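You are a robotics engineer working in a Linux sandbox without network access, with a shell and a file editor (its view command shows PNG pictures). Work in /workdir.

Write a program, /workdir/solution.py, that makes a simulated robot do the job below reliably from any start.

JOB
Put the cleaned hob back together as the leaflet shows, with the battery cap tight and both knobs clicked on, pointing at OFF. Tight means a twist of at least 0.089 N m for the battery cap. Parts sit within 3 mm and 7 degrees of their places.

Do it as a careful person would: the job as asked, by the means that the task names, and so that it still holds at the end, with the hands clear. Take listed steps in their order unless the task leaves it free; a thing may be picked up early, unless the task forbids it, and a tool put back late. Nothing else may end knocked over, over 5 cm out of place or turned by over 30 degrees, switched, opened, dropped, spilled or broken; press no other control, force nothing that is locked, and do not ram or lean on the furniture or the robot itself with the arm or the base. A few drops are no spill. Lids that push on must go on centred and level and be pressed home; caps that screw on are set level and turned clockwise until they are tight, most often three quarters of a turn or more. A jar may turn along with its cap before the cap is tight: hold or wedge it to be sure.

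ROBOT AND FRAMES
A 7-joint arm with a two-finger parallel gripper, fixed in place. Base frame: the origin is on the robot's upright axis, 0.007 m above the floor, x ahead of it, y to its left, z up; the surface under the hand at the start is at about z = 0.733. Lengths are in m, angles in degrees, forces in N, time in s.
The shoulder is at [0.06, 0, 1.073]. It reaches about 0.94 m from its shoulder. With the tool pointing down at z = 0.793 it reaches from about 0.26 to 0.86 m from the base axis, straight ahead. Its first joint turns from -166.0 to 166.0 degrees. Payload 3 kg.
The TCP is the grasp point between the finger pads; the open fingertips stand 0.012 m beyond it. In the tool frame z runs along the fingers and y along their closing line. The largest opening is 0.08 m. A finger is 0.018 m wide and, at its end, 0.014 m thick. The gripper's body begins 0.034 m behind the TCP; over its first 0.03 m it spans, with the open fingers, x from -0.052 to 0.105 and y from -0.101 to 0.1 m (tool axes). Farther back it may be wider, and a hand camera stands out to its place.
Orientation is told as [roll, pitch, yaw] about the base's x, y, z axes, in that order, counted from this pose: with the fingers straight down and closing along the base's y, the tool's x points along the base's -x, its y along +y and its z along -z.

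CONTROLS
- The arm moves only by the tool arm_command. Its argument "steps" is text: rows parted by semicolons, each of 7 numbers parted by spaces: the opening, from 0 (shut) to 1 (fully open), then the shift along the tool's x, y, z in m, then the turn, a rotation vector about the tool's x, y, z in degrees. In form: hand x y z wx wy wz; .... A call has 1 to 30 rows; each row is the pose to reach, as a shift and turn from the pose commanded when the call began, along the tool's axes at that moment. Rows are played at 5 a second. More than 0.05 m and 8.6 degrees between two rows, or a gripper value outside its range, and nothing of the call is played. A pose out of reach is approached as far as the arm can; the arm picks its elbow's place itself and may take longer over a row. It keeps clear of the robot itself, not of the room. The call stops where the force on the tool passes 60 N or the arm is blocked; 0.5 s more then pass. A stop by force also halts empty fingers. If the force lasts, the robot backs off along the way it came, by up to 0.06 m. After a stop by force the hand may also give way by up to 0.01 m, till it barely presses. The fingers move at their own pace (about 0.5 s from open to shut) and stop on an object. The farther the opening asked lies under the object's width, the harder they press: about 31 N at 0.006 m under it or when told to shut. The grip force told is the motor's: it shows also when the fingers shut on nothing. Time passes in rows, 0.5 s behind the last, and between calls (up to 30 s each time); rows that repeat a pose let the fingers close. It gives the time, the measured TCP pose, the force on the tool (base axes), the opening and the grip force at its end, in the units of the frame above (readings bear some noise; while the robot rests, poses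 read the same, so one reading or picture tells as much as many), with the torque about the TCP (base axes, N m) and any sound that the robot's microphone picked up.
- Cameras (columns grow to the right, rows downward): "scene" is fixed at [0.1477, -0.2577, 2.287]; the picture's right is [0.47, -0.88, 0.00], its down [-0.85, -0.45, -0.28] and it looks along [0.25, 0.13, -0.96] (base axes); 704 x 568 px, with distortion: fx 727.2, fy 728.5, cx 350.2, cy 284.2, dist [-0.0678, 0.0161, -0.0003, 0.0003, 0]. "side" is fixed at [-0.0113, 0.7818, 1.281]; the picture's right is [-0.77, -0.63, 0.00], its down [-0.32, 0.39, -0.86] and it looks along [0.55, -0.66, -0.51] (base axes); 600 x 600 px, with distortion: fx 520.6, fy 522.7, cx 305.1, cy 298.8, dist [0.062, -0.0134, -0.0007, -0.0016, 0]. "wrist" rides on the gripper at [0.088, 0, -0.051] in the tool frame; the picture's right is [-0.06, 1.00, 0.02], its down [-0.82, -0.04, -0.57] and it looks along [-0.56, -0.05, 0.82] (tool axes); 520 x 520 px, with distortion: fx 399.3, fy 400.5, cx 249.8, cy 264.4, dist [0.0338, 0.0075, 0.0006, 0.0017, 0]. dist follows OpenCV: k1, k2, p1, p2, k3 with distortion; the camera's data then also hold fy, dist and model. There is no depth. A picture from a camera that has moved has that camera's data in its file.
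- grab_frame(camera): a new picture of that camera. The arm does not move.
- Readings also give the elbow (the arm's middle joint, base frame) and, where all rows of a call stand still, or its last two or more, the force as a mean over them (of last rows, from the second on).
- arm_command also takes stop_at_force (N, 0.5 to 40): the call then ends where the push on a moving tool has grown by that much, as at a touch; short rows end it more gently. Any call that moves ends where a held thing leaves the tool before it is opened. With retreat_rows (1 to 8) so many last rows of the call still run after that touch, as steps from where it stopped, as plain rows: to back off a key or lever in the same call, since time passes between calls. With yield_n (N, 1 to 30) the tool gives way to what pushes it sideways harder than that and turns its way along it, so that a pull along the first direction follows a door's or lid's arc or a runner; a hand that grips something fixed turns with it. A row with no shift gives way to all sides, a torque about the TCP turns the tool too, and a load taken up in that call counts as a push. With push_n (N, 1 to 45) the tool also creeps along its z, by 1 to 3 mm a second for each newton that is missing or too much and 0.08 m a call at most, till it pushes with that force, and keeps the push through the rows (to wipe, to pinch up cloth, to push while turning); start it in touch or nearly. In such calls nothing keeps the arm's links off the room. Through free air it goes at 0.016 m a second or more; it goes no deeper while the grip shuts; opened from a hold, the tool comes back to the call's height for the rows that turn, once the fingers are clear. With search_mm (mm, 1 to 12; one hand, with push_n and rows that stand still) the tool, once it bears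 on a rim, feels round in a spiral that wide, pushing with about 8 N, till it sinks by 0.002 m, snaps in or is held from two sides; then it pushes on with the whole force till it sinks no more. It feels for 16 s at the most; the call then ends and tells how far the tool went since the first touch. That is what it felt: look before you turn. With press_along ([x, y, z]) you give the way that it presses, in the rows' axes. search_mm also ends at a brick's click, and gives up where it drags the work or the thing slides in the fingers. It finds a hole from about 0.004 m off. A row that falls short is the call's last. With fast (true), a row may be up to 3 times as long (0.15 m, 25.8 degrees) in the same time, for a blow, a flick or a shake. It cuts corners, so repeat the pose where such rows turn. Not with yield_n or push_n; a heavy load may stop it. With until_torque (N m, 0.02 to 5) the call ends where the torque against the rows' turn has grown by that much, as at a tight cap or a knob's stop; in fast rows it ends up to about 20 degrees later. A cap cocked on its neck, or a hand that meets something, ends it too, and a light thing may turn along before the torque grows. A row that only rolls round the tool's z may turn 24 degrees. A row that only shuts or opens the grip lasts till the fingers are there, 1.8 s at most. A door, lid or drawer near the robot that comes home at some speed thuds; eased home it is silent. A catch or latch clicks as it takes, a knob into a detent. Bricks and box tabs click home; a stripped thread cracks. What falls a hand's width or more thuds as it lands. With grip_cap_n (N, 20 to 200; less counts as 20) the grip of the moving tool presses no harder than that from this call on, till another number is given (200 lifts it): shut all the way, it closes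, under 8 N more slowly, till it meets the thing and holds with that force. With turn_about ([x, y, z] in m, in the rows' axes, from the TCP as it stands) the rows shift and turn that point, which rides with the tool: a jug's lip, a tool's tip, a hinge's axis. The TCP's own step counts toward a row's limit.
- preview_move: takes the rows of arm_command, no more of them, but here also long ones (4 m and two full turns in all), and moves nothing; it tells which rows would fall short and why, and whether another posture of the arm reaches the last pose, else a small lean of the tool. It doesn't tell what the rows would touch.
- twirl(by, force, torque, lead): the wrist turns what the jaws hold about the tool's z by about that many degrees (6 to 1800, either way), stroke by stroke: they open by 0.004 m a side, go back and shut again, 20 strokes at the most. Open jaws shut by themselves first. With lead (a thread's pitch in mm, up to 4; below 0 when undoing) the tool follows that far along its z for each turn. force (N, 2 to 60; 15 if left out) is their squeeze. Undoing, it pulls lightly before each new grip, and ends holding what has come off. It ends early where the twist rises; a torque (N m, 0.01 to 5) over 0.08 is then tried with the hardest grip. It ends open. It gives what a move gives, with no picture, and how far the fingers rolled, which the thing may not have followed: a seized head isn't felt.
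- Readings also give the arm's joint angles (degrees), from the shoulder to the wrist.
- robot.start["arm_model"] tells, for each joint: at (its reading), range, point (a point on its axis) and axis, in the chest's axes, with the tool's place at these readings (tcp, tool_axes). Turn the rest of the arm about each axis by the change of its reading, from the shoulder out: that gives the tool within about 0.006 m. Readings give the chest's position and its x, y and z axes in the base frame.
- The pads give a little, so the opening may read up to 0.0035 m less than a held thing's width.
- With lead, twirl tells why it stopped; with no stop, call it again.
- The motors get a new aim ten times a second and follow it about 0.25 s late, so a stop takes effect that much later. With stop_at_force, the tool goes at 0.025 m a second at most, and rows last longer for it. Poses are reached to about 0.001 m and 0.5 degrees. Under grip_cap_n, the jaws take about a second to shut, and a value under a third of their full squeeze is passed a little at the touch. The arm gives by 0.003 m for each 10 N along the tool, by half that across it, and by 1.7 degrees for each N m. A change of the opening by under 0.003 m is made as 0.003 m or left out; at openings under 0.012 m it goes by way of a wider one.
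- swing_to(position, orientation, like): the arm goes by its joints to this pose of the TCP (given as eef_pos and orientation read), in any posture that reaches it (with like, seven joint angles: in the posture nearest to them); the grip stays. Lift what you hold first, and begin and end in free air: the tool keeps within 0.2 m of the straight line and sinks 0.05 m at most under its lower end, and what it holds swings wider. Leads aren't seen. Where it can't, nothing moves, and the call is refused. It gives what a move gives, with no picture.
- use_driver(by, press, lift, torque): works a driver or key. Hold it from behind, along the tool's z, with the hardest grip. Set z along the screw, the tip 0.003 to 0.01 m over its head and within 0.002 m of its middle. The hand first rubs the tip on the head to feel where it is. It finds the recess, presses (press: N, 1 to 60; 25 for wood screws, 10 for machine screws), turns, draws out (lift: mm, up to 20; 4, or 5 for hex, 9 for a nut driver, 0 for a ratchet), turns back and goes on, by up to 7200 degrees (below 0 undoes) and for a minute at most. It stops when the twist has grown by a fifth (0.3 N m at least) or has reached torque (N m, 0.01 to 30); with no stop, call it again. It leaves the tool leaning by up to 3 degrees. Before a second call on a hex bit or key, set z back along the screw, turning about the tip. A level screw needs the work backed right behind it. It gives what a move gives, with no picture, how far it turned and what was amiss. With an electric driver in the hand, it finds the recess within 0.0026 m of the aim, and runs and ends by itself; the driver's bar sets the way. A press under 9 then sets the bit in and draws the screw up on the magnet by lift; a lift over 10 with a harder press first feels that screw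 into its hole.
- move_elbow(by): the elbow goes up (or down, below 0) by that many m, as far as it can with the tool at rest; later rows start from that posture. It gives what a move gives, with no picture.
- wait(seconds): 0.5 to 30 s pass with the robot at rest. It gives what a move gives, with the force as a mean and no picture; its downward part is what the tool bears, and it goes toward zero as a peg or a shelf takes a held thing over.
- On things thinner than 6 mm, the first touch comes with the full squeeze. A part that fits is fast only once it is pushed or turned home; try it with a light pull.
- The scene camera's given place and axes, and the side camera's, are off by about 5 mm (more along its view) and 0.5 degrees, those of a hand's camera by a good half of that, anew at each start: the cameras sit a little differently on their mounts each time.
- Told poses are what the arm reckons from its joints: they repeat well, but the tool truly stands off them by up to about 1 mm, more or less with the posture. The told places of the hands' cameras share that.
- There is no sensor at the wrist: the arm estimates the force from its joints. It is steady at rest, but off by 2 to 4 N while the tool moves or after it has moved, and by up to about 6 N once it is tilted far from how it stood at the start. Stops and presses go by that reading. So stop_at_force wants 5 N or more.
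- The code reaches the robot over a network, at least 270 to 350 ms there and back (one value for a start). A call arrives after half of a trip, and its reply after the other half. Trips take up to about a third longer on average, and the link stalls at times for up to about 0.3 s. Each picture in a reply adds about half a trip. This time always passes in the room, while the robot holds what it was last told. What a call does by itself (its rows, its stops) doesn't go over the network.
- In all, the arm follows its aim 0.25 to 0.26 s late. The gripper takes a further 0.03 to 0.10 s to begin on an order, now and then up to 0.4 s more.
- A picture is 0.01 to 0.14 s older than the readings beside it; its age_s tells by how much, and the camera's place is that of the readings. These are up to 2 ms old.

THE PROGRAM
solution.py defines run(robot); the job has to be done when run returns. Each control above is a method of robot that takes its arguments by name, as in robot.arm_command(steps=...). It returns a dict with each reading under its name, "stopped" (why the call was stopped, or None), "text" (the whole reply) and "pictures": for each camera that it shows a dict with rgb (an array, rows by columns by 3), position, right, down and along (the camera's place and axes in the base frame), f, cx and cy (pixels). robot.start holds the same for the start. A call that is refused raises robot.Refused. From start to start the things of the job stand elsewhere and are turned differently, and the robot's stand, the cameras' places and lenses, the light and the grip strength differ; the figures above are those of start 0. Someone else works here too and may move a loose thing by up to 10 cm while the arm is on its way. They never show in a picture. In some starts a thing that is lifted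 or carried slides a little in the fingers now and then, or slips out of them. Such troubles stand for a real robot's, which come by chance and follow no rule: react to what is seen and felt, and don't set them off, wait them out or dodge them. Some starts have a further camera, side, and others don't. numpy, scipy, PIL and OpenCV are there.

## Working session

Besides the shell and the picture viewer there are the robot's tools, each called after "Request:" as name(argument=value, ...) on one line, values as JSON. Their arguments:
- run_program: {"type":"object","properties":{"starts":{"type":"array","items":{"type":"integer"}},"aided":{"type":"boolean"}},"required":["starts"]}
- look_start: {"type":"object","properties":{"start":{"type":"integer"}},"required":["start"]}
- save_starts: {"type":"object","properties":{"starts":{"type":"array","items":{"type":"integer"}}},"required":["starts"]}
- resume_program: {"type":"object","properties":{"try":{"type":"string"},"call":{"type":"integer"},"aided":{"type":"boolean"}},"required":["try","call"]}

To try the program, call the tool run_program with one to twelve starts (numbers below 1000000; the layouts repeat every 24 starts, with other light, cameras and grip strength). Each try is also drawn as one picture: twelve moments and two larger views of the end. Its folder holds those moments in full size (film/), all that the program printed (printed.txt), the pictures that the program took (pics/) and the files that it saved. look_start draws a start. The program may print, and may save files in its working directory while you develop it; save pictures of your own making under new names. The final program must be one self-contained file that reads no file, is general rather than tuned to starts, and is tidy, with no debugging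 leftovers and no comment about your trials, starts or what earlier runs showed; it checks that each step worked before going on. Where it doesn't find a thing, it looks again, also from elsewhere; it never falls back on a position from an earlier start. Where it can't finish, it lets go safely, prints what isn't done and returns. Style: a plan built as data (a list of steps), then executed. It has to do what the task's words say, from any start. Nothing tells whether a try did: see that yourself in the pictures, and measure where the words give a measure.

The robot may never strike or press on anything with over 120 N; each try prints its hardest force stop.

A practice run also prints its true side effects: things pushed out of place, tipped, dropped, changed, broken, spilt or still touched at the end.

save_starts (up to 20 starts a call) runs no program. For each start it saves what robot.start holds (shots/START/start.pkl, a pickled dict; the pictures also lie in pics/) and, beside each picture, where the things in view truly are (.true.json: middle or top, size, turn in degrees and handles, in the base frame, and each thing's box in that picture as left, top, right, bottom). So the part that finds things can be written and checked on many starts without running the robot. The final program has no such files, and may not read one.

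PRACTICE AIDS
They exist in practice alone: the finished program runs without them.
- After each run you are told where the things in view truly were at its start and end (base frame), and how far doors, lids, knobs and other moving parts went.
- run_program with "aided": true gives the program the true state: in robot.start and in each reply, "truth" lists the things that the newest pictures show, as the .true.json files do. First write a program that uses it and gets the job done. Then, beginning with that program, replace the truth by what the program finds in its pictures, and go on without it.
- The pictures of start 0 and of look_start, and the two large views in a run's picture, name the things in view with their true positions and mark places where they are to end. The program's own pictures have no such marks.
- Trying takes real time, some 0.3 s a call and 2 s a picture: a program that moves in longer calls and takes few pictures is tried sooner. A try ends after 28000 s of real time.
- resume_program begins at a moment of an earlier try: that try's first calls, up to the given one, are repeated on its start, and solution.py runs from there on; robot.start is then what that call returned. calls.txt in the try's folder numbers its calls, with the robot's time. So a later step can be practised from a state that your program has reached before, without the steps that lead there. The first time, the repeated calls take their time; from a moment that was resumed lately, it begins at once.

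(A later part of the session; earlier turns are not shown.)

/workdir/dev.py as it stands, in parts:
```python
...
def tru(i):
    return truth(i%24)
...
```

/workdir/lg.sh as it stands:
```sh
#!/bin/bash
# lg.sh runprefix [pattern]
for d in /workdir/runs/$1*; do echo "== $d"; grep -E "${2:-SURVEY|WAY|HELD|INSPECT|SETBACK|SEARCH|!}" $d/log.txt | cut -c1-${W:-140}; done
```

```bash
cd /workdir && cat src/scene.py src/dbg.py src/res.py dev.py
```

```text
# ---------------------------------------------------------------- what the robot knows

FREE_HEIGHT = 1.11
HOB_LOOKS = ((0, 25, 0.28), (-80, 12, 0.25), (0, -12, 0.24), (85, 12, 0.25), (170, 20, 0.25))
WITH_MOUNT = [15, 15, 15, 0, 0, 3, 4, 4, 4, 6, 0.5, 0.5, 0.5]


@dataclasses.dataclass(eq=False)
class Part:
    kind: Kind
    pose: Pose
    seat: Pose = None       # its place in the hob's frame, once it is there
    misses: list = dataclasses.field(default_factory=list)      # tool poses of failed attempts to move it

    def doubt(self, tool):
        """A cost for trying again what has failed."""
        return 30 * sum(np.trace(tool.R.T @ miss.R) > 2.8 and apart(tool.p, miss.p) < 0.03 for miss in self.misses)


class Scene:
    """Looks with the wrist camera, and keeps where the hob, the parts and all else are."""

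    def __init__(self, arm, kinds):
        self.arm, self.wanted = arm, collections.Counter(kinds)
        self.mount, self.parts, self.last_seen = Pose(), [], {}
        self.hob, self.hob_lost = None, False
        self.camera = arm.pose.inverse() @ self.look().told

    def look(self):
        view = View(self.arm.call("grab_frame", camera="wrist")["pictures"]["wrist"], self.mount)
        return view.behind(*map(self.arm.pose, fingers(self.arm.opening)))

    def station(self, point, axes, distance=0.0):
        """The tool pose that has the camera look at a point from a distance."""
        return Pose(point - axes @ self.camera([0, 0, distance]), axes)

    def near_stations(self, shift=0):
        return [self.station(around(a, 0.36, 1.22), facing(a, 24)) for a in np.linspace(-50, 85, 6) + shift]

    def far_stations(self, shift=0):
        return [self.station(around(a, 0.77, 1.22), facing(a + 180, 38))
                for a in azimuth(self.hob.p) + np.linspace(-60, 60, 13) + shift]

    def rise(self):
        """Takes the hand up into free air, upright and at an easy distance."""
        arm, here = self.arm, self.arm.aim
        if here.p[2] < FREE_HEIGHT - 0.005:
            radius = apart(here.p, SHOULDER)
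            free = Pose(around(azimuth(here.p), np.clip(radius, 0.33, 0.62), FREE_HEIGHT), facing(unfold(here)[5]))
            if not arm.move(*[here.at_height(max(here.p[2], 1.0))] * (radius > 0.62), free) and arm.aim.p[2] < 1.0:
                raise Setback("the hand doesn't get clear")

    def tour(self, stations):
        """Pictures from tool poses that lie high over everything."""
        self.arm.gap = FULL_GAP
        self.rise()
        views = []
        for station in stations:
            self.arm.swing(station)
            views.append(self.look())
        return views

    def locate_hob(self, shift=0):
        """Finds the hob and calibrates the camera on it; gives the views from afar."""
        views = self.tour(self.near_stations(shift))
        rough = find_hob(views) or (self.hob and (self.hob, self.scale))
        if not rough:
            raise Setback("the hob is not in sight")
        close, middle = [], rough[0].p
        self.arm.swing(Pose(middle, facing(azimuth(middle))).at_height(FREE_HEIGHT))
        for turned, pitch, distance in HOB_LOOKS:
            self.arm.move(self.station(middle, facing(azimuth(middle) + turned, pitch), distance))
            close.append(self.look())
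        found = fit(close, [self.bare_marks()], *rough, WITH_MOUNT, search=25, mount=self.mount)
        found = fit(close + views, [self.bare_marks()], found.pose, found.scale, WITH_MOUNT, mount=found.mount)
        if found.support < 0.7:
            raise Setback("the hob can't be made out")
        self.hob, self.scale, self.mount, self.hob_lost = found.pose, found.scale, found.mount, False
        self.plate, self.table = (self.hob.p[2] + z * self.scale for z in BODY.z[::-1])
        self.white = usual_colour(close, self.hob, self.scale, box(range(-200, 201, 50), (-130, -70, 0, 90), (0,)))
        return views

    def survey(self, shift):
        """Finds the hob, the parts and what else stands about."""
        views = self.locate_hob(shift) + self.tour(self.far_stations(shift))
        self.add_upright(views, *TABLE_AREA, self.table)
        self.map_the_rest(self.around_hob(views))

    def around_hob(self, views):
        return [view.behind(self.hob(box(*BODY.corners.T) * self.scale)) for view in views]

    def map_the_rest(self, views):
        points = raised_points(views, self.table)
        for part in self.parts:
            points = points[squared(points[:, :2] - part.pose.p[:2]) > ((part.kind.radius + 15) * self.scale) ** 2]
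        points = np.vstack([points, leaflet_points(points, self.table)])
        self.heights = np.full(Room.grid.shape, self.table, np.float32)
        np.maximum.at(self.heights, Room.grid.index(points), points[:, 2])
        self.heights = cv2.morphologyEx(self.heights, cv2.MORPH_CLOSE, np.ones((7, 7)))

    def others(self, without=None):
        return [(part.kind, self.hob @ part.seat if part.seat else part.pose)
                for part in self.parts if part is not without]

    def room(self, without=None):
        heights = self.heights.copy()
        Room.stamp(heights, HOB_SOLIDS, self.hob, self.scale, 265)
        for kind, pose in self.others(without):
            Room.stamp(heights, kind.solids, pose, self.scale, kind.radius)
        return Room(heights)

    def screened(self, views, without=None, hob_solids=HOB_SOLIDS):
        """The views, told what stands in them."""
        screens = [(hob_solids, self.hob)] + [(kind.solids, pose) for kind, pose in self.others(without)]
        return [view.past(screens) for view in views]

    def missing(self):
        return self.wanted - collections.Counter(part.kind for part in self.parts)

    def loose(self, kind):
        return [part for part in self.parts if part.kind is kind and not part.seat]

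    def add_upright(self, views, low, high, floor):
        """Takes note of the missing parts that the views show standing at this height."""
        views = self.around_hob(views) if floor < self.plate else views
        finder = Finder(views, low, high, floor, self.scale, self.white)
        found = [(result, kind) for kind in self.missing() for result in finder.find(kind)]
        for result, kind in sorted(found, key=lambda pair: -pair[0].support):
            if self.missing()[kind] and all(apart(part.pose.p, result.pose.p) > 0.015 for part in self.parts):
                self.parts.append(Part(kind, result.pose))

    def find_fallen(self, views, kind, near):
        """The pose of a part that lies anyhow near a point, if the views show one."""
        taken = [part.pose.p for part in self.parts if part.kind is kind or not part.seat]
        heights = np.arange(self.table, self.plate + 0.06, 0.004)
        room = self.room()

        def rests(pose):
            points = pose(kind.edges * self.scale)
            over_plate = (np.abs(self.hob.inverse()(points)[:, :2]) < BODY.corners[1, :2] * self.scale - 0.004).all()
            floor = self.plate if over_plate else self.table
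            return points[:, 2].min() > floor - 0.003 and room.overlap(points, 4) > -0.0035

        found = find_askew(views, kind, np.r_[near[:2], self.plate], heights, self.scale, self.white, taken, rests)
        return found.pose if found and found.support > 0.6 else None

    def look_around(self, point):
        """Pictures of a spot from four sides, as near as the arm gets."""
        room, point = self.room(), np.r_[point[:2], self.plate - 0.02]
        stations = [self.station(point, facing(azimuth(point) + turned, pitch), distance) for distance in (0.28, 0.38)
                    for pitch in (12, 25, 52) for turned in range(-90, 181, 30)]
        stations = [tool for tool in stations if room.cost(tool, np.vstack(fingers(FULL_GAP))) < 3]
        eyes = np.array([(tool @ self.camera).p for tool in stations]).reshape(-1, 3) - point
        wanted = circle(0.11, 0.26, 4) @ turn("z", -azimuth(point))
        chosen = {stations[squared(eyes - eye).argmin()] for eye in wanted if stations}
        views = []
        for station in sorted(chosen, key=twist):
            if views:
                self.arm.move(*room.route(self.arm.aim, station, FULL_GAP))
            else:
                self.approach(station)
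            views.append(self.look())
        return views

    def approach(self, goal):
        """Takes the empty hand through free air to a pose; tells whether it arrived."""
        self.arm.gap = FULL_GAP
        self.rise()
        self.arm.swing(Pose(around(azimuth(goal.p), np.clip(apart(goal.p, SHOULDER), 0.45, 0.62), FREE_HEIGHT), goal.R))
        return self.arm.move(*self.room().route(self.arm.aim, goal, FULL_GAP))

    def search_near(self, kind, point):
        """Looks for a missing part around a point; tells whether it was found."""
        views, count = self.look_around(point), self.missing()[kind]
        for centre in [point, *(point + circle(0.15, 0, 6 * (kind.radius < 40)))]:
            pose = views and self.find_fallen(views, kind, centre)
            if pose:
                self.parts.append(Part(kind, self.settled(pose)))
                break
        for floor in (self.table, self.plate):
            self.add_upright(views, point - 0.2, point + 0.2, floor)
        return self.missing()[kind] < count

    def search_seat(self, kind, seat):
        """Looks whether a missing part has dropped into its seat."""
        views = self.screened(self.look_around(seat.p))
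        pose = turned_to_mark(views, kind, seat, self.scale)
        found = best_fit(views, kind.layers, pose, self.scale, [2, 2, 2, 3, 3, 3], 6)
        if found.support > 0.65 and found.pose.p[2] > seat.p[2] - 0.0025:
            self.parts.append(Part(kind, found.pose))

    def search_all(self, kind, shift):
        """Looks for a missing part all over the table, first where it was last seen."""
        views = self.tour(self.near_stations(shift) + self.far_stations(shift)[::-1])
        self.add_upright(views, *TABLE_AREA, self.table)
        patches = self.hob(box(np.arange(-0.72, 0.73, 0.12), np.arange(-0.12, 0.49, 0.12), (0,)))
        for patch in sorted(patches, key=lambda patch: apart(patch, self.last_seen.get(kind, self.hob.p))):
            near = showing(views, patch)[:4]
            if not self.missing()[kind]:
                return
            pose = len(near) > 1 and self.find_fallen(near, kind, patch)
            if pose and self.search_near(kind, pose(kind.middle * self.scale)):
                return

    def lose(self, part, near):
        self.parts.remove(part)
        self.last_seen[part.kind] = near
        self.search_near(part.kind, near)

    def settled(self, pose):
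        """The pose made level, if it stands on the table or the plate."""
        for floor in (self.table, self.plate):
            if pose.tilt < 5 and abs(pose.p[2] - floor) < 0.0025:
                return level([*pose.p[:2], floor], pose.yaw)
        return pose

    def measure(self, part, views, spread, search=0):
        """Corrects a part's pose by the views; tells whether it is there."""
        spread = [*spread[:5], spread[5] * bool(part.kind.period or part.pose.tilt > 10)]
        best = best_fit(self.screened(views, part), part.kind.layers, part.pose, self.scale, spread, search)
        there = best.support > 0.45 and best.latest > 0.35
        if there:
            part.pose = best.pose
        return there

    def bare_marks(self):
        return [mark for mark in HOB_MARKS
                if all(apart(mark.at * self.scale, part.seat.p) > 0.005 for part in self.parts if part.seat)]

    def track_hob(self, views):
        """Follows the hob, which stands loose."""
        views = self.screened(views, hob_solids=[])
        found = fit(views, [self.bare_marks()], self.hob.at_height(self.plate), self.scale, [1.5, 1.5, 0.7, 0, 0, 0.3])
        if found.points > 60 and found.support > 0.55:
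            self.hob = found.pose
        elif found.points > 120 and found.support < 0.35:
            self.hob_lost = True
            raise Setback("the hob has moved")
import time as _time, pickle as _pk
np.set_printoptions(precision=1, suppress=True, linewidth=200)
_L = {'f': None, 'n': 0, 'depth': 0}
def _log(*a):
    if _L['f'] is None: _L['f'] = open('log.txt', 'w')
    print(f"[{_L['n']}]", *a, file=_L['f'], flush=True)
def _rel(a, b):
    d = a.inverse() @ b
    return f"{d.p*1e3} {Rotation.from_matrix(d.R).as_rotvec(degrees=True)}"
_call = Arm.call
def _c(self, control, **k):
    _L['n'] += 1
    r = _call(self, control, **k)
    t = r['text']
    extra = [l for l in t.split('\n') if not re.match(r'(t|eef_pos|orientation|contact_force|moment|opening|grasp_force|joint angles|elbow|chest \w+|joints allow.*|mean.*|stops so far):|taken', l)]
    if control != 'grab_frame':
        _log('   .', control, {a: b for a, b in k.items() if a not in ('steps', 'position', 'orientation', 'like')} or '', r['t'], r['eef_pos'], r['orientation'], 'F', r['contact_force'], 'M', r['moment'][2], 'o', r['opening'], 'J', [round(x) for x in r['joint angles']])
    if extra: _log('  !', [e[48:230] if 'out of reach' in e else e[:70] for e in extra], 'REACH' * ('out of reach' in t))
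    return r
Arm.call = _c
def _lf(f, when):
    def g(views, layers, pose, scale, spread, search=0, **k):
        r = f(views, layers, pose, scale, spread, search, **k)
        if _L['depth'] in when: _log('  fit', _L['depth'], len(views), 'search', search, 'd', (r.pose.p - pose.p) * 1e3, Rotation.from_matrix(r.pose.R @ pose.R.T).as_rotvec(degrees=True), 'sup %.2f/%.2f n %d' % (r.support, r.latest, r.points))
        return r
    return g
fit, best_fit = _lf(fit, ['track_hob']), _lf(best_fit, ['measure', 'follow'])
def _wrap(cls, name, after=None, fits=False):
    f = getattr(cls, name)
    def g(self, *a, **k):
        old = _L['depth']; _L['depth'] = name if fits else 0; t = _time.process_time()
        try:
            r = f(self, *a, **k)
        except Setback as e:
            if not getattr(e, 'seen', 0): _log('SETBACK in', name, e); e.seen = 1
            raise
        finally:
            _L['depth'] = old
        if after: after(self, r, _time.process_time() - t, *a)
        return r
    setattr(cls, name, g)
_wrap(Scene, 'measure', fits=True); _wrap(Scene, 'track_hob', fits=True); _wrap(Grip, 'follow', fits=True)
_fo = Grip.follow
def _f2(self, view):
    h = self.held; r = _fo(self, view)
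    _log('HELD', self.kind.name, (self.held.p - h.p) * 1e3, Rotation.from_matrix(self.held.R @ h.R.T).as_rotvec(degrees=True)); return r
Grip.follow = _f2
def _sv(s, r, t, *a):
    _log('SURVEY', s.hob.p * 1e3, round(s.hob.yaw, 2), round(s.scale * 1e3, 4), s.mount.p * 1e3, 'missing', [k.name for k in s.missing()], 'cpu %.0f' % t)
    _pk.dump(dict(hob=(s.hob.p, s.hob.R), scale=s.scale, mount=(s.mount.p, s.mount.R), camera=(s.camera.p, s.camera.R), white=s.white, plate=s.plate, table=s.table, heights=s.heights.astype(np.float16) * 0 + (s.heights - s.table).astype(np.float16), parts=[(p.kind.name, p.pose.p, p.pose.R) for p in s.parts]), open('survey.pkl', 'wb'))
_wrap(Scene, 'survey', _sv)
for _n in ('search_near', 'search_all', 'search_seat'):
    _wrap(Scene, _n, lambda s, r, t, k, *a, _n=_n: _log('SEARCH', _n, k.name, [((p.pose.p * 1e3).round().tolist(), round(p.pose.tilt)) for p in s.loose(k)], 'cpu %.0f' % t))
_fa = find_askew
def find_askew(views, kind, centre, *a):
    r = _fa(views, kind, centre, *a)
    _log('  askew', len(views), centre * 1e3, r and (r.pose.p * 1e3, round(r.pose.tilt), round(r.support, 2))); return r
def _ch(f, w, t, part, *a):
    if not w.hold: return _log('WAY none', part.kind.name, part.pose.p * 1e3, round(part.pose.tilt))
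    a, b = part.pose @ w.grasp, f.scene.hob @ w.place @ w.grasp
    _log('WAY', part.kind.name, part.pose.p * 1e3, 'cost %.0f width %.0f lean %.0f>%.0f twist %.0f->%.0f slack %.0f cpu %.1f' % (w.cost, w.hold.width, 180 - a.tilt, 180 - b.tilt, twist(a), twist(b), slack(a) * 1e3, t), w.place.p / f.scene.scale)
_wrap(Fitter, 'choose', _ch); _wrap(Fitter, 'choose_righting', _ch)
_wrap(Fitter, 'inspect', lambda f, r, t, part, place: _log('INSPECT', part.kind.name, bool(r), _rel(f.scene.hob @ Pose(place.p), part.pose @ Pose(R=place.R.T))))
for _n in ('pinch', 'carry', 'seat', 'tighten', 'press'): _wrap(Fitter, _n)
def restore(robot, name, done):
    S = _pk.load(open(f'/workdir/runs/{name}/survey.pkl', 'rb'))
    f = Fitter(robot, [step.kind for step in PLAN if step.action == "seat"]); s = f.scene
    s.hob, s.mount, s.camera = (Pose(*S[k]) for k in ('hob', 'mount', 'camera'))
    s.scale, s.white, s.plate, s.table = (S[k] for k in ('scale', 'white', 'plate', 'table'))
    s.heights = S['heights'].astype(np.float32) + np.float32(s.table)
    K = {k.name: k for k in s.wanted}
    s.parts = [Part(K[n], Pose(p, R)) for n, p, R in S['parts']]
    for step in PLAN[:done]:
        if step.action == 'seat':
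            seat = Pose(np.array([*step.at, step.height]) * s.scale)
            part = min((p for p in s.parts if p.kind is step.kind and not p.seat), key=lambda p: apart(p.pose.p, (s.hob @ seat).p))
            part.seat, part.pose = seat, s.hob @ seat
            f.stacks[step.at].append(part)
    return f
import functools, contextlib, copy, dataclasses, itertools, json, glob, cv2, numpy as np, pickle
from scipy.spatial.transform import Rotation
from scipy.optimize import least_squares
from scipy.spatial import cKDTree
exec(open('/workdir/src/geo.py').read())
np.set_printoptions(precision=4,suppress=True,linewidth=200)
from mont import mont
def loadpic(f):
    d=json.load(open(f[:-4]+'.json')); d['rgb']=cv2.imread(f)[:,:,::-1].copy(); return d
def wrist(run): return sorted(glob.glob(f'/workdir/runs/{run}*/pics/*wrist.png'))
def fingers0(v):
    cv2.fillPoly(v.free,[np.array([[0,465],[55,370],[140,370],[140,455],[60,520],[0,520]]),np.array([[520,420],[495,362],[415,362],[415,450],[520,520]])],0)
    return v
def samples(v,pose,s,layers):
    eye=pose.inverse()(v.pose.p)/s
    Ps=[];Ns=[]
    for i,L in enumerate(layers):
        P,N=outline(L,eye)
        others=[x for j,M in enumerate(layers) if j!=i for x in M]
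        k=~hidden(others,eye,P+0.1*N,0.995)
        Ps.append(P[k]);Ns.append(N[k])
    P=np.vstack(Ps);N=np.vstack(Ns)
    uv=v.project(pose(P*s)); n=unit(v.project(pose((P+0.1*N)*s))-uv)
    k=v.shows(uv)
    return uv[k],n[k]
def draw(v,uv,e=None,z=3,crop=True):
    im=cv2.resize(v.rgb[:,:,::-1].astype(np.uint8),None,fx=z,fy=z,interpolation=cv2.INTER_CUBIC)
    for p in uv: cv2.circle(im,tuple(np.rint(((p+.5)*z-.5)*16).astype(int)),14,(0,255,0),-1,cv2.LINE_AA,4)
    if e is not None:
        for p in e: cv2.circle(im,tuple(np.rint(((p+.5)*z-.5)*16).astype(int)),10,(0,0,255),-1,cv2.LINE_AA,4)
    if crop and len(uv):
        c=(uv.min(0)+uv.max(0))/2*z; h=(uv.max(0)-uv.min(0)).max()/2*z+30
        im=cv2.getRectSubPix(im,(int(2*h),int(2*h)),tuple(np.rint(c)))
    return im
def measure(views,model,x0,free,reaches=(8,5,3,2,2),prior={}):
    """model(x,i,v)-> pose,s,layers (may set v.pose)"""
    x=dict(x0)
    for reach in reaches:
        E=[]
        for i,v in enumerate(views):
            uv,n=samples(v,*model(x,i,v))
            if len(uv)==0: E.append((uv,np.zeros(0),n)); continue
            o,c=v.find_edges(uv,n,reach); k=c>12
            E.append((uv[k]+o[k,None]*n[k],np.minimum(c[k]/50,1),n[k]))
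        def res(z):
            y=dict(x); y.update({k:x[k]+zz-10 for k,zz in zip(free,z)}); r=[]
            for i,(v,(e,w,en)) in enumerate(zip(views,E)):
                if len(e)==0: continue
                uv,n=samples(v,*model(y,i,v)); _,j=cKDTree(np.c_[uv,n*10]).query(np.c_[e,en*10])
                r.append(((e-uv[j])*n[j]).sum(1)*w)
            r.append([(y[k]-x0[k])/prior.get(k,30) for k in free])
            return np.concatenate(r)
        o=least_squares(res,np.full(len(free),10.),loss='cauchy',f_scale=reach/5,diff_step=1e-5,max_nfev=6)
        x.update({k:x[k]+zz-10 for k,zz in zip(free,o.x)})
    print('mad',np.median(abs(o.fun)),{k:round(float(x[k]),2) for k in free})
    return x
def truth(i):
    th={}
    for f in glob.glob(f'/workdir/shots/{i}/pics/000_*.true.json'):
        for t in json.load(open(f))['things']: th[(t['name'],tuple(t['centre']))]=t
    return list(th.values())
def start(i): return pickle.load(open(f'/workdir/shots/{i}/start.pkl','rb'))
import collections, time, re, os
from scipy import ndimage, fft
for _f in ('arm','hobmodel','parts','fit','find'): exec(open(f'/workdir/src/{_f}.py').read())
def tru(i):
    return truth(i%24)
def finger_mask(v,cam,gap):
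    for s in (-1,1):
        for c in ([(x,s*(gap/2+y),z) for x in(-9,9) for y in(0,13.5) for z in(-7,11.5)],[(x,s*(gap/2+y),z) for x in(-10,10) for y,z in((6,-6),(15,-6),(15,-22),(27,-22))],[(x,s*(gap/2+y),z) for x in(-11,11) for y in(0,27) for z in(-24,-36)]):
            h=cv2.convexHull(np.rint(v.project(np.array(c)/1e3,cam)).astype(np.int32)); cv2.fillConvexPoly(v.free,h,0); cv2.polylines(v.free,[h],True,0,9)
def survey(d):
    hp,hR,s,mp,mR,cp,cR=pickle.load(open(d+'/cal.pkl','rb'))
    V=[View(loadpic(f),Pose(mp,mR)) for f in sorted(glob.glob(d+'/pics/*wrist.png'))]
    for v in V: finger_mask(v,Pose(cp,cR)@Pose(mp,mR),80)
    return V,Pose(hp,hR),s,int(d.split('start')[1])
exec(open('/workdir/src/room.py').read())
def survey2(d):
    i=int(d.split('start')[1]); fs=sorted(glob.glob(d+'/pics/*wrist.png')); V=[View(loadpic(f)) for f in fs]; st=start(i%24)
    cam=Pose(st['eef_pos'],turn('xyz',st['orientation'])@DOWN).inverse()@V[0].told
    V=[v.behind(*map(v.told@cam.inverse(),fingers(.08))) for v in V]
    pose,s=find_hob(V[2:8])
    r=fit(V[8:13],[HOB_MARKS],pose,s,[15,15,15,0,0,3,4,4,4,6,.5,.5,.5],search=25,mount=Pose())
    r=fit(V[2:26],[HOB_MARKS],r.pose,r.scale,[15,15,15,0,0,3,4,4,4,6,.5,.5,.5],mount=r.mount); print(r.support)
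    return V[2:26],r.pose,r.scale,i
KINDS=[v for v in list(globals().values()) if isinstance(v,Kind)]
class Run:
    def __init__(s,name):
        s.d=glob.glob(f'/workdir/runs/{name}')[0]; S=pickle.load(open(s.d+'/survey.pkl','rb')); s.S=S
        s.hob,s.mount,s.camera,s.scale=Pose(*S['hob']),Pose(*S['mount']),Pose(*S['camera']),S['scale']
        n=[int(l.split()[0]) for l in open(s.d+'/calls.txt') if 'grab_frame' in l]
        s.files=dict(zip(n,sorted(glob.glob(s.d+'/pics/*wrist.png'),key=lambda f:int(f.split('/')[-1].split('_')[0]))[1:]))
        s.open={int(m[0]):float(m[1]) for m in re.findall(r'\[(\d+)\]    \..* o ([\d.-]+) J',open(s.d+'/log.txt').read())}
    def view(s,n):
        v=View(loadpic(s.files[n]),s.mount); v.tool=v.told@s.camera.inverse(); v.gap=s.open[max(k for k in s.open if k<n)]
        return v.behind(*map(v.tool,fingers(v.gap)))
exec(open('/workdir/src/scene.py').read()); exec(open('/workdir/src/job.py').read())
def scene_of(r,drop=()):
    s=Scene.__new__(Scene); S=r.S; s.hob,s.mount,s.camera=r.hob,r.mount,r.camera
    s.scale,s.white,s.plate,s.table=(S[k] for k in('scale','white','plate','table')); s.heights=S['heights'].astype(np.float32)+np.float32(s.table)
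    K={k.name:k for k in KINDS}; s.parts=[Part(K[n],Pose(p,R)) for n,p,R in S['parts']]; s.wanted=collections.Counter(p.kind for p in s.parts)
    s.parts=[p for p in s.parts if p.kind not in drop]; s.last_seen={}
    return s
def last(r,n,k=4): return [r.view(i) for i in sorted(i for i in r.files if i<=n)[-k:]]
def tones(V,kind,pose,s):
    out=[]
    for paint,points in kind.paints:
        c=usual_colour(V,pose,s.scale,points,kind.solids)
        if c is None: out.append(None); continue
        R,G,B=np.log(c/s.white); out.append((paint,round(float(R-G),2),round(float(B-G),2),round(float(G+.223),2)))
    return out
```

```bash
cd /workdir && cat src/job.py
```

```text
# ---------------------------------------------------------------- handling the parts

PITCHES = sorted(range(-30, 51, 5), key=abs)
FALLEN = 50
HOVER = 0.09
TOUCH = 7
NUDGES = [(0, 0), (0, 0), (1.2, 0), (-1.2, 0), (0, 1.2), (0, -1.2), (2.2, 0), (-2.2, 0)]
TIGHT = 0.15
HARDEST_PUSH = 48
PADS = Pose((0, 0, 0.008))

Way = collections.namedtuple("Way", "cost hold grasp place")
NO_WAY = Way(1000, None, None, None)


class Grip:
    """A part in the fingers; held is its pose in the tool frame."""

    def __init__(self, part, hold, tool, scale):
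        self.part, self.kind, self.hold, self.scale = part, part.kind, hold, scale
        self.entry = self.kind.entry * scale + 0.003
        self.held = tool.inverse() @ part.pose
        self.upright = self.held.R[:, 2]
        self.held = self.swivelled(turn("x", self.kind.droop * np.sign(self.held.p[1])))

    def swivelled(self, by):
        return PADS @ Pose(R=by) @ PADS.inverse() @ self.held

    def holding(self, opening):
        return opening > 0.0008 and abs(opening - self.hold.width * self.scale) < 0.0045

    def hull(self):
        return self.held(self.kind.hull * self.scale)

    def follow(self, view):
        """Corrects held by a view; a slide or a tilt is believed only where it fits clearly better."""
        kind = self.kind
        if kind.droop:
            guesses = [(0, [4, 1, 4, 4, 6], 45)]
        else:
            guesses = [(0, [0.5, 0.7, 0.5], 0), (0.1, [4, 0.7, 4], 45), (0.2, [4, 0.7, 4, 0, 8], 45)]
        fits = [(doubt, best_fit([view], kind.layers, self.held, self.scale, *how)) for doubt, *how in guesses]
        _, found = max(fits, key=lambda pair: pair[1].support - pair[0])
        if found.support > 0.45:
            self.held = found.pose

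    def tool_for(self, place):
        """The tool pose that has the part rest at a place, where its sag is taken up."""
        sag = Rotation.align_vectors(self.upright, self.held.R[:, 2])[0].as_matrix()
        return place @ (self.swivelled(sag) if self.kind.droop else self.held).inverse()


class Fitter:
    """Carries out the steps of the plan."""

    def __init__(self, robot, kinds):
        self.arm = Arm(robot)
        self.scene = Scene(self.arm, kinds)
        self.grip = None
        self.stacks = collections.defaultdict(list)

    def go(self, *goals, **options):
        if not self.arm.move(*goals, **options):
            raise Setback(f"the arm stopped: {self.arm.reading['stopped'] or 'out of reach'}")

    def choose(self, part, places):
        """The easiest way to take a part to one of the places: (extra cost, pose in the hob's frame)."""
        scene, kind, room = self.scene, part.kind, self.scene.room(part)
        best = NO_WAY
        for pitch, hold in itertools.product(PITCHES, kind.holds):
            base = hold.cost + 0.6 * abs(pitch)
            if base >= best.cost or not hold.fits(scene.scale) or pitch < -10 - part.pose.tilt:
                continue
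            taking, leaving = (skin(fingers(hold.gap(scene.scale, spare)), 0.003) for spare in (hold.spare, 3))
            arrivals = {}
            for yaw in hold.yaws:
                grasp = hold.tool(scene.scale, yaw, pitch)
                tool = part.pose @ grasp
                cost = base + room.cost(tool, taking) + part.doubt(tool)
                for (extra, place), turned in itertools.product(places, range(0, 360, kind.period or 15)):
                    if cost + extra < best.cost:
                        key, turned_place = (place, (yaw + turned) % 360), place @ level((0, 0, 0), turned)
                        if key not in arrivals:
                            arrival = scene.hob @ turned_place @ grasp
                            arrivals[key] = room.cost(arrival, leaving) + part.doubt(arrival)
                        if cost + extra + arrivals[key] < best.cost:
                            best = Way(cost + extra + arrivals[key], hold, grasp, turned_place)
        return best

    def across(self, room, kind, pose, yaw, pitch):
        """The tool pose that pinches a fallen part at its waist, as deep as the ground allows, and its cost."""
        tips = skin(fingers(kind.holds[0].gap(self.scene.scale)), 0.003)
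        lowest_tip = Pose((-0.009 * np.clip(pitch / 40, -1, 1), 0, 0.012))
        tool = Pose(pose(kind.waist * self.scene.scale * UP) - 0.01 * UP, facing(yaw, pitch)) @ lowest_tip.inverse()
        tool = tool.shifted(np.clip(room.overlap(tool(tips), 0) + 0.001, 0, 0.008) * UP)
        return tool, room.cost(tool, tips)

    def choose_righting(self, part):
        """The easiest way to stand a fallen part up, or else to lay it where that can be done next.

        It ends at the plate's edge, which the camera can dip past.
        """
        scene, kind, room = self.scene, part.kind, self.scene.room(part)
        hold, tilt, best = kind.holds[0], part.pose.tilt, NO_WAY
        tips = skin(fingers(hold.gap(scene.scale, 3)), 0.003)
        yaws = heading(part.pose.R[:, 2]) + np.arange(0, 360, 20 if tilt > 170 else 180)
        for pitch, yaw in itertools.product((50, 40, 30, 15, 0), yaws if hold.fits(scene.scale) else []):
            tool, cost = self.across(room, kind, part.pose, yaw, pitch)
            grasp = part.pose.inverse() @ tool
            toward_top = yaw if tilt > 170 else yaws[0]
            for (rank, lean), spare, turned in itertools.product(enumerate(kind.leans), SPARE_PLACES, range(0, 360, 15)):
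                axes = turn("zyz", [-toward_top, lean - tilt, turned]) @ part.pose.R
                place = Pose(np.array(spare) * scene.scale, axes) @ Pose(-kind.middle * scene.scale)
                dip = 180 - (place @ grasp).tilt
                total = cost + part.doubt(tool) + 10 * rank + 0.6 * dip + 80 * (lean >= 90)
                if total >= best.cost or dip > 61 or lean > tilt + 5:
                    continue
                lowest = min(place(kind.edges * scene.scale)[:, 2].min(), (place @ grasp)(tips)[:, 2].min() - 0.0005)
                place = place.shifted(-lowest * UP)
                arrival = scene.hob @ place @ grasp
                total += room.cost(arrival, tips) + part.doubt(arrival)
                if lean >= 90:
                    total += self.across(room, kind, scene.hob @ place, scene.hob.yaw + turned, 50)[1]
                if total < best.cost:
                    best = Way(total, hold, grasp, place)
        return best

    def pinch(self, part, hold, grasp):
        """Looks closely at a part, lowers the fingers around it and shuts them."""
        arm, scene, kind = self.arm, self.scene, part.kind
        askew = np.array([0, 0, 1.5, 2, 2, 0]) * (part.pose.tilt > 0.1)
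        tool, views = part.pose @ grasp, []
        tips = tool(np.vstack(fingers(FULL_GAP)))[:, 2].min()
        clear = (part.pose(kind.hull * scene.scale)[:, 2].max() - tips + 0.008) * UP

        def look_closely(spread, search=0):
            views.append(scene.look())
            if not scene.measure(part, views, spread + askew, search):
                scene.lose(part, part.pose.p)
                raise Setback(f"the {kind.name} is no longer where it was")
            return part.pose @ grasp

        if not scene.approach(tool.shifted(HOVER * UP)):
            raise Setback(f"the hand didn't get over the {kind.name}")
        if apart(tool.p, look_closely([5, 5, 0, 0, 0, 4], search=20).p) > 0.006:
            raise Setback(f"the {kind.name} has shifted")
        arm.grip(hold.gap(scene.scale))
        self.go((part.pose @ grasp).shifted(clear + 0.012 * UP), step=0.01, stop_at_force=TOUCH + 2)
        tool = look_closely([2, 2, 0.7, 0, 0, 3])
        self.go(tool.shifted(clear), step=0.005)
        arm.move(tool, step=0.002, stop_at_force=TOUCH)
        if arm.pose.p[2] - tool.p[2] > 0.0015:
            raise Setback(f"the fingers met something beside the {kind.name}")
        grip = Grip(part, hold, arm.pose, scene.scale)
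        if not grip.holding(arm.grip(0)):
            arm.grip(hold.gap(scene.scale))
            raise Setback(f"the fingers missed the {kind.name}")
        self.grip = grip

    def let_go(self):
        arm, grip, self.grip = self.arm, self.grip, None
        arm.grip(max(grip.hold.gap(self.scene.scale, 3), 0.014))
        arm.move(arm.aim.shifted(0.025 * UP), step=0.006)
        arm.move(arm.aim.shifted((HOVER - 0.025) * UP))

    def check_grip(self):
        """Looks at how the part lies in the fingers; gives the view of what lies around it."""
        grip, view = self.grip, self.scene.look()
        if not grip.holding(self.arm.opening):
            raise Setback(f"the {grip.kind.name} has slipped out of the fingers")
        from_tool = copy.copy(view)
        from_tool.pose = self.scene.camera @ self.scene.mount
        grip.follow(from_tool)
        return view.past([(grip.kind.solids, self.arm.pose @ grip.held)])

    def bring_over(self, place):
        """Carries the part to over a place in the base frame."""
        arm, grip = self.arm, self.grip
        over = grip.tool_for(place).shifted((grip.entry + 0.035) * UP)
        self.go(*self.scene.room(grip.part).route(arm.aim, over, arm.opening, grip.hull()), step=0.03)

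    def lower(self, place):
        """Lowers the part till it touches; tells whether it got to a place in the base frame."""
        arm, grip = self.arm, self.grip
        goal = grip.tool_for(place)
        sag = (goal @ grip.held).p - place.p
        self.go(goal.shifted([-sag[0], -sag[1], grip.entry]), step=0.01)
        arm.move(goal, step=0.002, stop_at_force=TOUCH + 4 * bool(grip.kind.droop))
        return arm.pose.p[2] - goal.p[2] < 0.0028

    def carry(self, part, way):
        """Takes a part to the way's place and feels it into its seat."""
        arm, scene = self.arm, self.scene
        if way is NO_WAY:
            scene.lose(part, part.pose.p)
            raise Setback(f"the hand can't get at the {part.kind.name}")
        part.misses.append(part.pose @ way.grasp)
        self.pinch(part, way.hold, way.grasp)
        part.misses.append(scene.hob @ way.place @ way.grasp)
        arm.sounds.clear()
        self.go(arm.aim.shifted(0.02 * UP), step=0.007)
        self.bring_over(scene.hob @ way.place)
        over = arm.aim
        for nudge in NUDGES:
            scene.track_hob([self.check_grip()])
            if self.lower((scene.hob @ way.place).shifted(turn("z", over.yaw) @ [*nudge, 0] / 1000)):
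                part.misses.clear()
                return self.let_go()
            self.go(arm.aim.at_height(over.p[2]), step=0.01)
        raise Setback(f"the {part.kind.name} doesn't go into its seat")

    def put_back(self):
        """Returns the held part to where it came from; tells whether it got there."""
        with contextlib.suppress(Setback):
            self.bring_over(self.grip.part.pose)
            self.check_grip()
            return self.lower(self.grip.part.pose)

    def recover(self):
        """After a setback: sets down what is still held, and looks for it unless it is back in its place."""
        arm, grip = self.arm, self.grip
        if not grip:
            arm.grip(arm.opening + 0.008)
            arm.move(arm.aim.shifted(0.05 * UP), step=0.01)
        elif grip.holding(arm.call("wait", seconds=1)["opening"]) and self.put_back():
            self.let_go()
        else:
            if grip.holding(arm.opening):
                arm.move(arm.aim.at_height(self.scene.table), step=0.0025, stop_at_force=TOUCH)
            beneath = (arm.pose @ grip.held).p
            self.let_go()
            self.scene.lose(grip.part, beneath)

    def inspect(self, part, place):
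        """Looks at a part from two sides; tells whether it sits at a place in the hob's frame."""
        arm, scene, kind = self.arm, self.scene, part.kind
        arm.grip(FULL_GAP)
        views = [scene.look()]
        part.pose = scene.hob @ place
        turns = [twist(arm.aim) + by for by in (-75, 75) if abs(twist(arm.aim) + by - TWIST_MIDDLE) < 130]
        side = max((scene.station(part.pose.p, facing(azimuth(part.pose.p) + turned), 0.17 + kind.radius / 1000)
                    for turned in turns), key=slack)
        arm.move(*scene.room().route(arm.aim, side.at_height(max(side.p[2], scene.plate + 0.1)), FULL_GAP))
        views.append(scene.look())
        scene.track_hob(views)
        part.pose = turned_to_mark(views, kind, part.pose, scene.scale) if kind is KNOB else part.pose
        if not scene.measure(part, views, [3, 3, 3, 4, 4, 4], search=20):
            scene.lose(part, part.pose.p)
            return False
        part.pose = scene.settled(part.pose) if place.p[2] == 0 and kind.radius < 40 else part.pose
        return self.sits(part, place)

    def sits(self, part, place):
        kind, off = part.kind, (self.scene.hob @ place).inverse() @ part.pose
        seen = (kind.height - min(kind.height / 2, 10)) * self.scene.scale * UP
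        shift = off(seen) - seen
        return (np.hypot(*shift[:2]) < 0.0023 and abs(shift[2]) < 0.002 and off.tilt < 4.5
                and abs(wrap(off.yaw, kind.period or 1)) < 5)

    def survey(self, step, attempt):
        self.scene.survey(shift=7 * attempt)
        return True

    def nearest(self, kind, seat, attempt):
        """The loose part that is nearest to a seat; it is looked for if none is known."""
        scene = self.scene
        if not scene.loose(kind):
            scene.search_seat(kind, seat)
        if not scene.loose(kind):
            scene.search_all(kind, shift=3 * attempt)
        if not scene.loose(kind):
            raise Setback(f"the {kind.name} is not in sight")
        return min(scene.loose(kind), key=lambda part: apart(part.pose.p, seat.p))

    def seat(self, step, attempt):
        """Puts a loose part on its seat, by way of a spare place on the plate if it needs a new grip."""
        scene, kind = self.scene, step.kind
        seat = Pose(np.array([*step.at, step.height]) * scene.scale)
        part = self.nearest(kind, scene.hob @ seat, attempt)
        if part.pose.tilt > FALLEN:
            way = self.choose_righting(part)
            self.carry(part, way)
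            scene.lose(part, (scene.hob @ way.place).p)
            return False
        if not self.sits(part, seat):
            astray = (self.stacks[step.at][-1].seat.p - seat.p) * [1, 1, 0] if kind.nests else 0
            places = [(0, seat.shifted(0.7 * astray + kind.sink * scene.scale * UP))]
            if kind.radius < 40 and (part.pose.p[2] < scene.plate - 0.02 or part.pose.tilt > 10):
                places += [(25, level(np.array(place) * scene.scale, yaw)) for place in SPARE_PLACES
                           for yaw in range(0, kind.period or 1, 45)]
            way = self.choose(part, places)
            self.carry(part, way)
            if apart(way.place.p, seat.p) > 0.01:
                self.inspect(part, way.place)
                return False
            if not self.inspect(part, Pose(seat.p, way.place.R)):
                raise Setback(f"the {kind.name} doesn't sit right")
        found = scene.hob.inverse() @ part.pose
        part.seat = level(found.p, found.yaw).at_height(seat.p[2])
        self.stacks[step.at].append(part)
        return True

    def seated(self, step, attempt):
        """The part that the step before has seated; it is seated anew if it has been lost since."""
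        if self.stacks[step.at][-1] not in self.scene.parts and not self.seat(PLAN[PLAN.index(step) - 1], attempt):
            raise Setback(f"the {step.kind.name} is off its seat")
        return self.stacks[step.at][-1], Pose(np.array([*step.at, step.height]) * self.scene.scale)

    def tighten(self, step, attempt):
        """Turns the battery cap clockwise until the twist rises."""
        arm, hold = self.arm, step.kind.holds[1]
        part, home = self.seated(step, attempt)
        part.pose = level(part.pose.p)
        self.pinch(part, hold, hold.tool(self.scene.scale, azimuth(part.pose.p) + 150, 0))
        arm.play([arm.aim @ level((0, 0, 0), 12 * max(k, 0)) for k in range(-1, 19)], push_n=5, until_torque=TIGHT)
        arm.call("twirl", by=1080, force=20, torque=TIGHT, lead=2.2)
        arm.aim, tight = arm.pose, arm.told("rose to the torque")
        self.let_go()
        if not (self.inspect(part, home) and tight):
            raise Setback("the battery cap is not tight")
        return True

    def clicked(self):
        """Whether the knob was last heard to snap on, rather than to pop off."""
        return [sound for sound in self.arm.sounds if sound in ("snap", "pop")][-1:] == ["snap"]

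    def push(self, direction, done, farthest):
        """Pushes (-1) or pulls (1) a little harder call by call, giving way sideways, so the hob stays put."""
        arm = self.arm
        start, rest, push = arm.pose, arm.force, np.zeros(3)
        for _ in range(18):
            if done() or abs(push[2]) > HARDEST_PUSH or abs(arm.pose.p[2] - start.p[2]) > farthest:
                break
            arm.play([arm.aim.shifted([push[0] / 1e4, push[1] / 1e4, 0.0015 * direction])] * 2)
            push = arm.force - rest
        arm.move(arm.pose, step=0.003)

    def press(self, step, attempt):
        """Points a knob at OFF and pushes it until it clicks. One that sits fast but askew is pulled loose first."""
        arm, scene, hold = self.arm, self.scene, step.kind.holds[0]
        part, home = self.seated(step, attempt)
        part.pose = level(part.pose.p, part.pose.yaw)
        grasp = min((hold.tool(scene.scale, yaw, 0) for yaw in hold.yaws),
                    key=lambda grasp: abs(twist(part.pose @ grasp) - TWIST_MIDDLE))
        self.pinch(part, hold, grasp)
        askew = wrap(part.pose.yaw - scene.hob.yaw)
        if abs(askew) > (3 if self.clicked() else 1.5):
            aimed = Pose(arm.aim.p, turn("z", -askew) @ arm.aim.R)
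            self.push(1, lambda: not self.clicked(), 0.003)
            if not self.clicked():
                arm.move(aimed.shifted(0.002 * UP), aimed, step=0.001, stop_at_force=TOUCH)
        self.push(-1, self.clicked, 0.008)
        self.let_go()
        if not (self.inspect(part, home) and self.clicked()):
            raise Setback("the knob has not clicked on pointing at OFF")
        return True


# ---------------------------------------------------------------- the plan

Step = collections.namedtuple("Step", "action kind at height", defaults=(None, None, 0))

PLAN = [
    Step("survey"),
    Step("seat", WIDE_BOWL, LEFT_BURNER, 0), Step("seat", NARROW_BOWL, RIGHT_BURNER, 0),
    Step("seat", LARGE_HEAD, LEFT_BURNER, 5.5), Step("seat", SMALL_HEAD, RIGHT_BURNER, 5.5),
    Step("seat", LARGE_RING, LEFT_BURNER, 20), Step("seat", SMALL_RING, RIGHT_BURNER, 20),
    Step("seat", LARGE_CAP, LEFT_BURNER, 25), Step("seat", SMALL_CAP, RIGHT_BURNER, 25),
    Step("seat", BATTERY, BATTERY_TUBE, -30),
    Step("seat", BATTERY_CAP, BATTERY_TUBE, 5.3), Step("tighten", BATTERY_CAP, BATTERY_TUBE, 1.7),
    Step("seat", KNOB, LEFT_SPINDLE, 3.3), Step("press", KNOB, LEFT_SPINDLE, 2),
    Step("seat", KNOB, RIGHT_SPINDLE, 3.3), Step("press", KNOB, RIGHT_SPINDLE, 2),
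    Step("seat", SUPPORT, LEFT_BURNER, 0), Step("seat", SUPPORT, RIGHT_BURNER, 0),
]
ATTEMPTS = 12


def carry_out(fitter, step):
    """Tries a step until it has worked; tells whether it has."""
    for attempt in range(ATTEMPTS):
        try:
            if fitter.scene.hob_lost:
                fitter.scene.locate_hob()
            if getattr(fitter, step.action)(step, attempt):
                return True
        except Setback as setback:
            print(f"Setback: {setback}.")
            with contextlib.suppress(Setback):
                fitter.recover()
    return False


def run(robot):
    fitter = Fitter(robot, [step.kind for step in PLAN if step.action == "seat"])
    undone = list(itertools.dropwhile(lambda step: carry_out(fitter, step), PLAN))
    with contextlib.suppress(Setback):
        fitter.scene.rise()
    if undone:
        print("Not done:", ", ".join(f"{step.action} the {step.kind.name}" for step in undone if step.kind))
    else:
        print("The hob is back together.")
```

```bash
cd /workdir && W=190 ./lg.sh 020 'SURVEY' ; for s in 128 133; do ls runs/020_start$s; cat runs/020_start$s/printed.txt | tail -5; tail -3 runs/020_start$s/calls.txt | cut -c1-200; done; free -m; nproc
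```

```text
== /workdir/runs/020_start125
[52] SURVEY [485.9  46.2 813.5] -89.64 0.9477 [-3.4 -1.4 -4.5] missing [] cpu 43
== /workdir/runs/020_start126
[52] SURVEY [407.3  90.3 803.2] -83.85 0.9699 [-0.3 -1.   0.6] missing ['battery cap'] cpu 45
== /workdir/runs/020_start127
[55] SURVEY [432.2  36.6 805.2] -89.04 0.9346 [ 0.2  1.4 -1.3] missing ['small burner head'] cpu 45
== /workdir/runs/020_start128
== /workdir/runs/020_start129
[52] SURVEY [421.8 -34.8 813.3] -104.19 0.9922 [-0.6  1.9 -1. ] missing ['battery cap'] cpu 45
== /workdir/runs/020_start130
[52] SURVEY [468.4 -56.8 814. ] -92.18 1.0023 [-3.3  3.8 -1.9] missing ['small flame ring', 'battery cap'] cpu 49
== /workdir/runs/020_start131
[52] SURVEY [437.6 100.5 819.6] -91.27 1.0028 [ 3.8 -2.8  3.5] missing ['battery cap'] cpu 46
== /workdir/runs/020_start132
[51] SURVEY [464.3  75.7 816.3] -102.75 0.9587 [-0.5 -0.1  1.8] missing ['battery cap'] cpu 49
== /workdir/runs/020_start133
== /workdir/runs/020_start134
[52] SURVEY [415.  -45.9 815.3] -96.65 0.9771 [-0.9 -1.3  1.5] missing [] cpu 49
== /workdir/runs/020_start135
[52] SURVEY [477.8  63.8 800.9] -74.94 0.9625 [-1.8  1.3 -7. ] missing ['battery cap'] cpu 53
== /workdir/runs/020_start136
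[52] SURVEY [488.5  22.  814.2] -100.39 0.9615 [-0.3 -0.3  0.7] missing [] cpu 51
calls.txt
film
film.png
log.txt
pics
printed.txt
solution.py
50 73.6 s grab_frame
51 75.4 s swing_to
52 75.7 s grab_frame
calls.txt
film
film.png
log.txt
pics
printed.txt
solution.py
50 70.7 s grab_frame
51 73.2 s swing_to
52 73.5 s grab_frame
               total        used        free      shared  buff/cache   available
Mem:            3984         287        3781          13          79        3697
Swap:              0           0           0
2
```

```bash
cd /workdir && (dmesg 2>/dev/null | tail -5); cat /sys/fs/cgroup/memory.events 2>/dev/null; cat t3.py; ls runs/020_start129; python3 - <<'E'
from dev import *
for t in tru(129): print(t['name'],t['centre'],t.get('size'))
E
```

```text
from dev import *
TN={'battery':'spark battery','knob':'gas knob'}
S=collections.defaultdict(list)
for d in sorted(glob.glob('runs/01[01]_*')):
    V,hob,s,i=survey(d); tz=hob.p[2]-70*s; t0=time.time()
    white=usual_colour(V[15:],hob,s,box(range(-200,201,50),(-130,-70,0,90),(0,)))
    V=[v.behind(hob(box((-220,220),(-145,145),(-70,0))*s)) for v in V]
    F=Finder(V,(-.1,-.85),(1.05,.9),tz,s,white); o=[]
    for k in KINDS:
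        T=[t for t in tru(i) if t['name']==TN.get(k.name,k.name)]; R=F.find(k)
        for t in T:
            m=[r for r in R if apart(r.pose.p,t['centre'])<.008]
            if not m: o.append('MISS '+k.name); continue
            if apart(m[0].pose.p,t["centre"])>.003: print(i,k.name); mont([draw(v,traced(v,k.layers,m[0].pose,s)[1]) for v in showing(V,m[0].pose.p)[:4]],"v/bad.png",4,350)
            R=[r for r in R if r is not m[0]]; S[k.name].append([m[0].support,apart(m[0].pose.p,t['centre'])*1e3,abs(wrap(m[0].pose.yaw-t['yaw'],k.period)) if k.period else 0])
        for r in R: o.append('%s %.2f (%s)'%(k.name,r.support,','.join(t['name'] for t in tru(i) if apart(r.pose.p,t['centre'])<.03) or r.pose.p[:2].round(2)))
    print(i,'%.1fs'%(time.time()-t0),o)
for k in S: print(k.ljust(32),np.min(S[k],0).round(2),np.max(S[k],0).round(2))
calls.txt
film
film.png
log.txt
pics
printed.txt
solution.py
survey.pkl
demonstration hob [0.421, -0.035, 0.792] [0.437, 0.288, 0.096]
wide-holed drip bowl [0.594, 0.326, 0.751] [0.143, 0.139, 0.014]
large burner head [0.64, -0.229, 0.753] [0.076, 0.076, 0.019]
large flame ring [0.725, 0.381, 0.75] [0.059, 0.059, 0.012]
large burner cap [0.712, -0.457, 0.751] [0.06, 0.06, 0.015]
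pan support [0.375, 0.316, 0.773] [0.176, 0.176, 0.059]
narrow-holed drip bowl [0.552, -0.408, 0.751] [0.143, 0.139, 0.014]
small burner head [0.725, -0.366, 0.753] [0.06, 0.06, 0.019]
small flame ring [0.586, 0.547, 0.75] [0.043, 0.043, 0.012]
small burner cap [0.769, 0.257, 0.751] [0.044, 0.044, 0.015]
pan support [0.339, -0.362, 0.773] [0.176, 0.176, 0.059]
spark battery [0.296, -0.486, 0.769] [0.014, 0.014, 0.05]
gas knob [0.543, -0.541, 0.757] [0.036, 0.036, 0.026]
gas knob [0.478, 0.473, 0.757] [0.036, 0.036, 0.026]
battery cap [0.383, 0.491, 0.756] [0.03, 0.03, 0.024]
```

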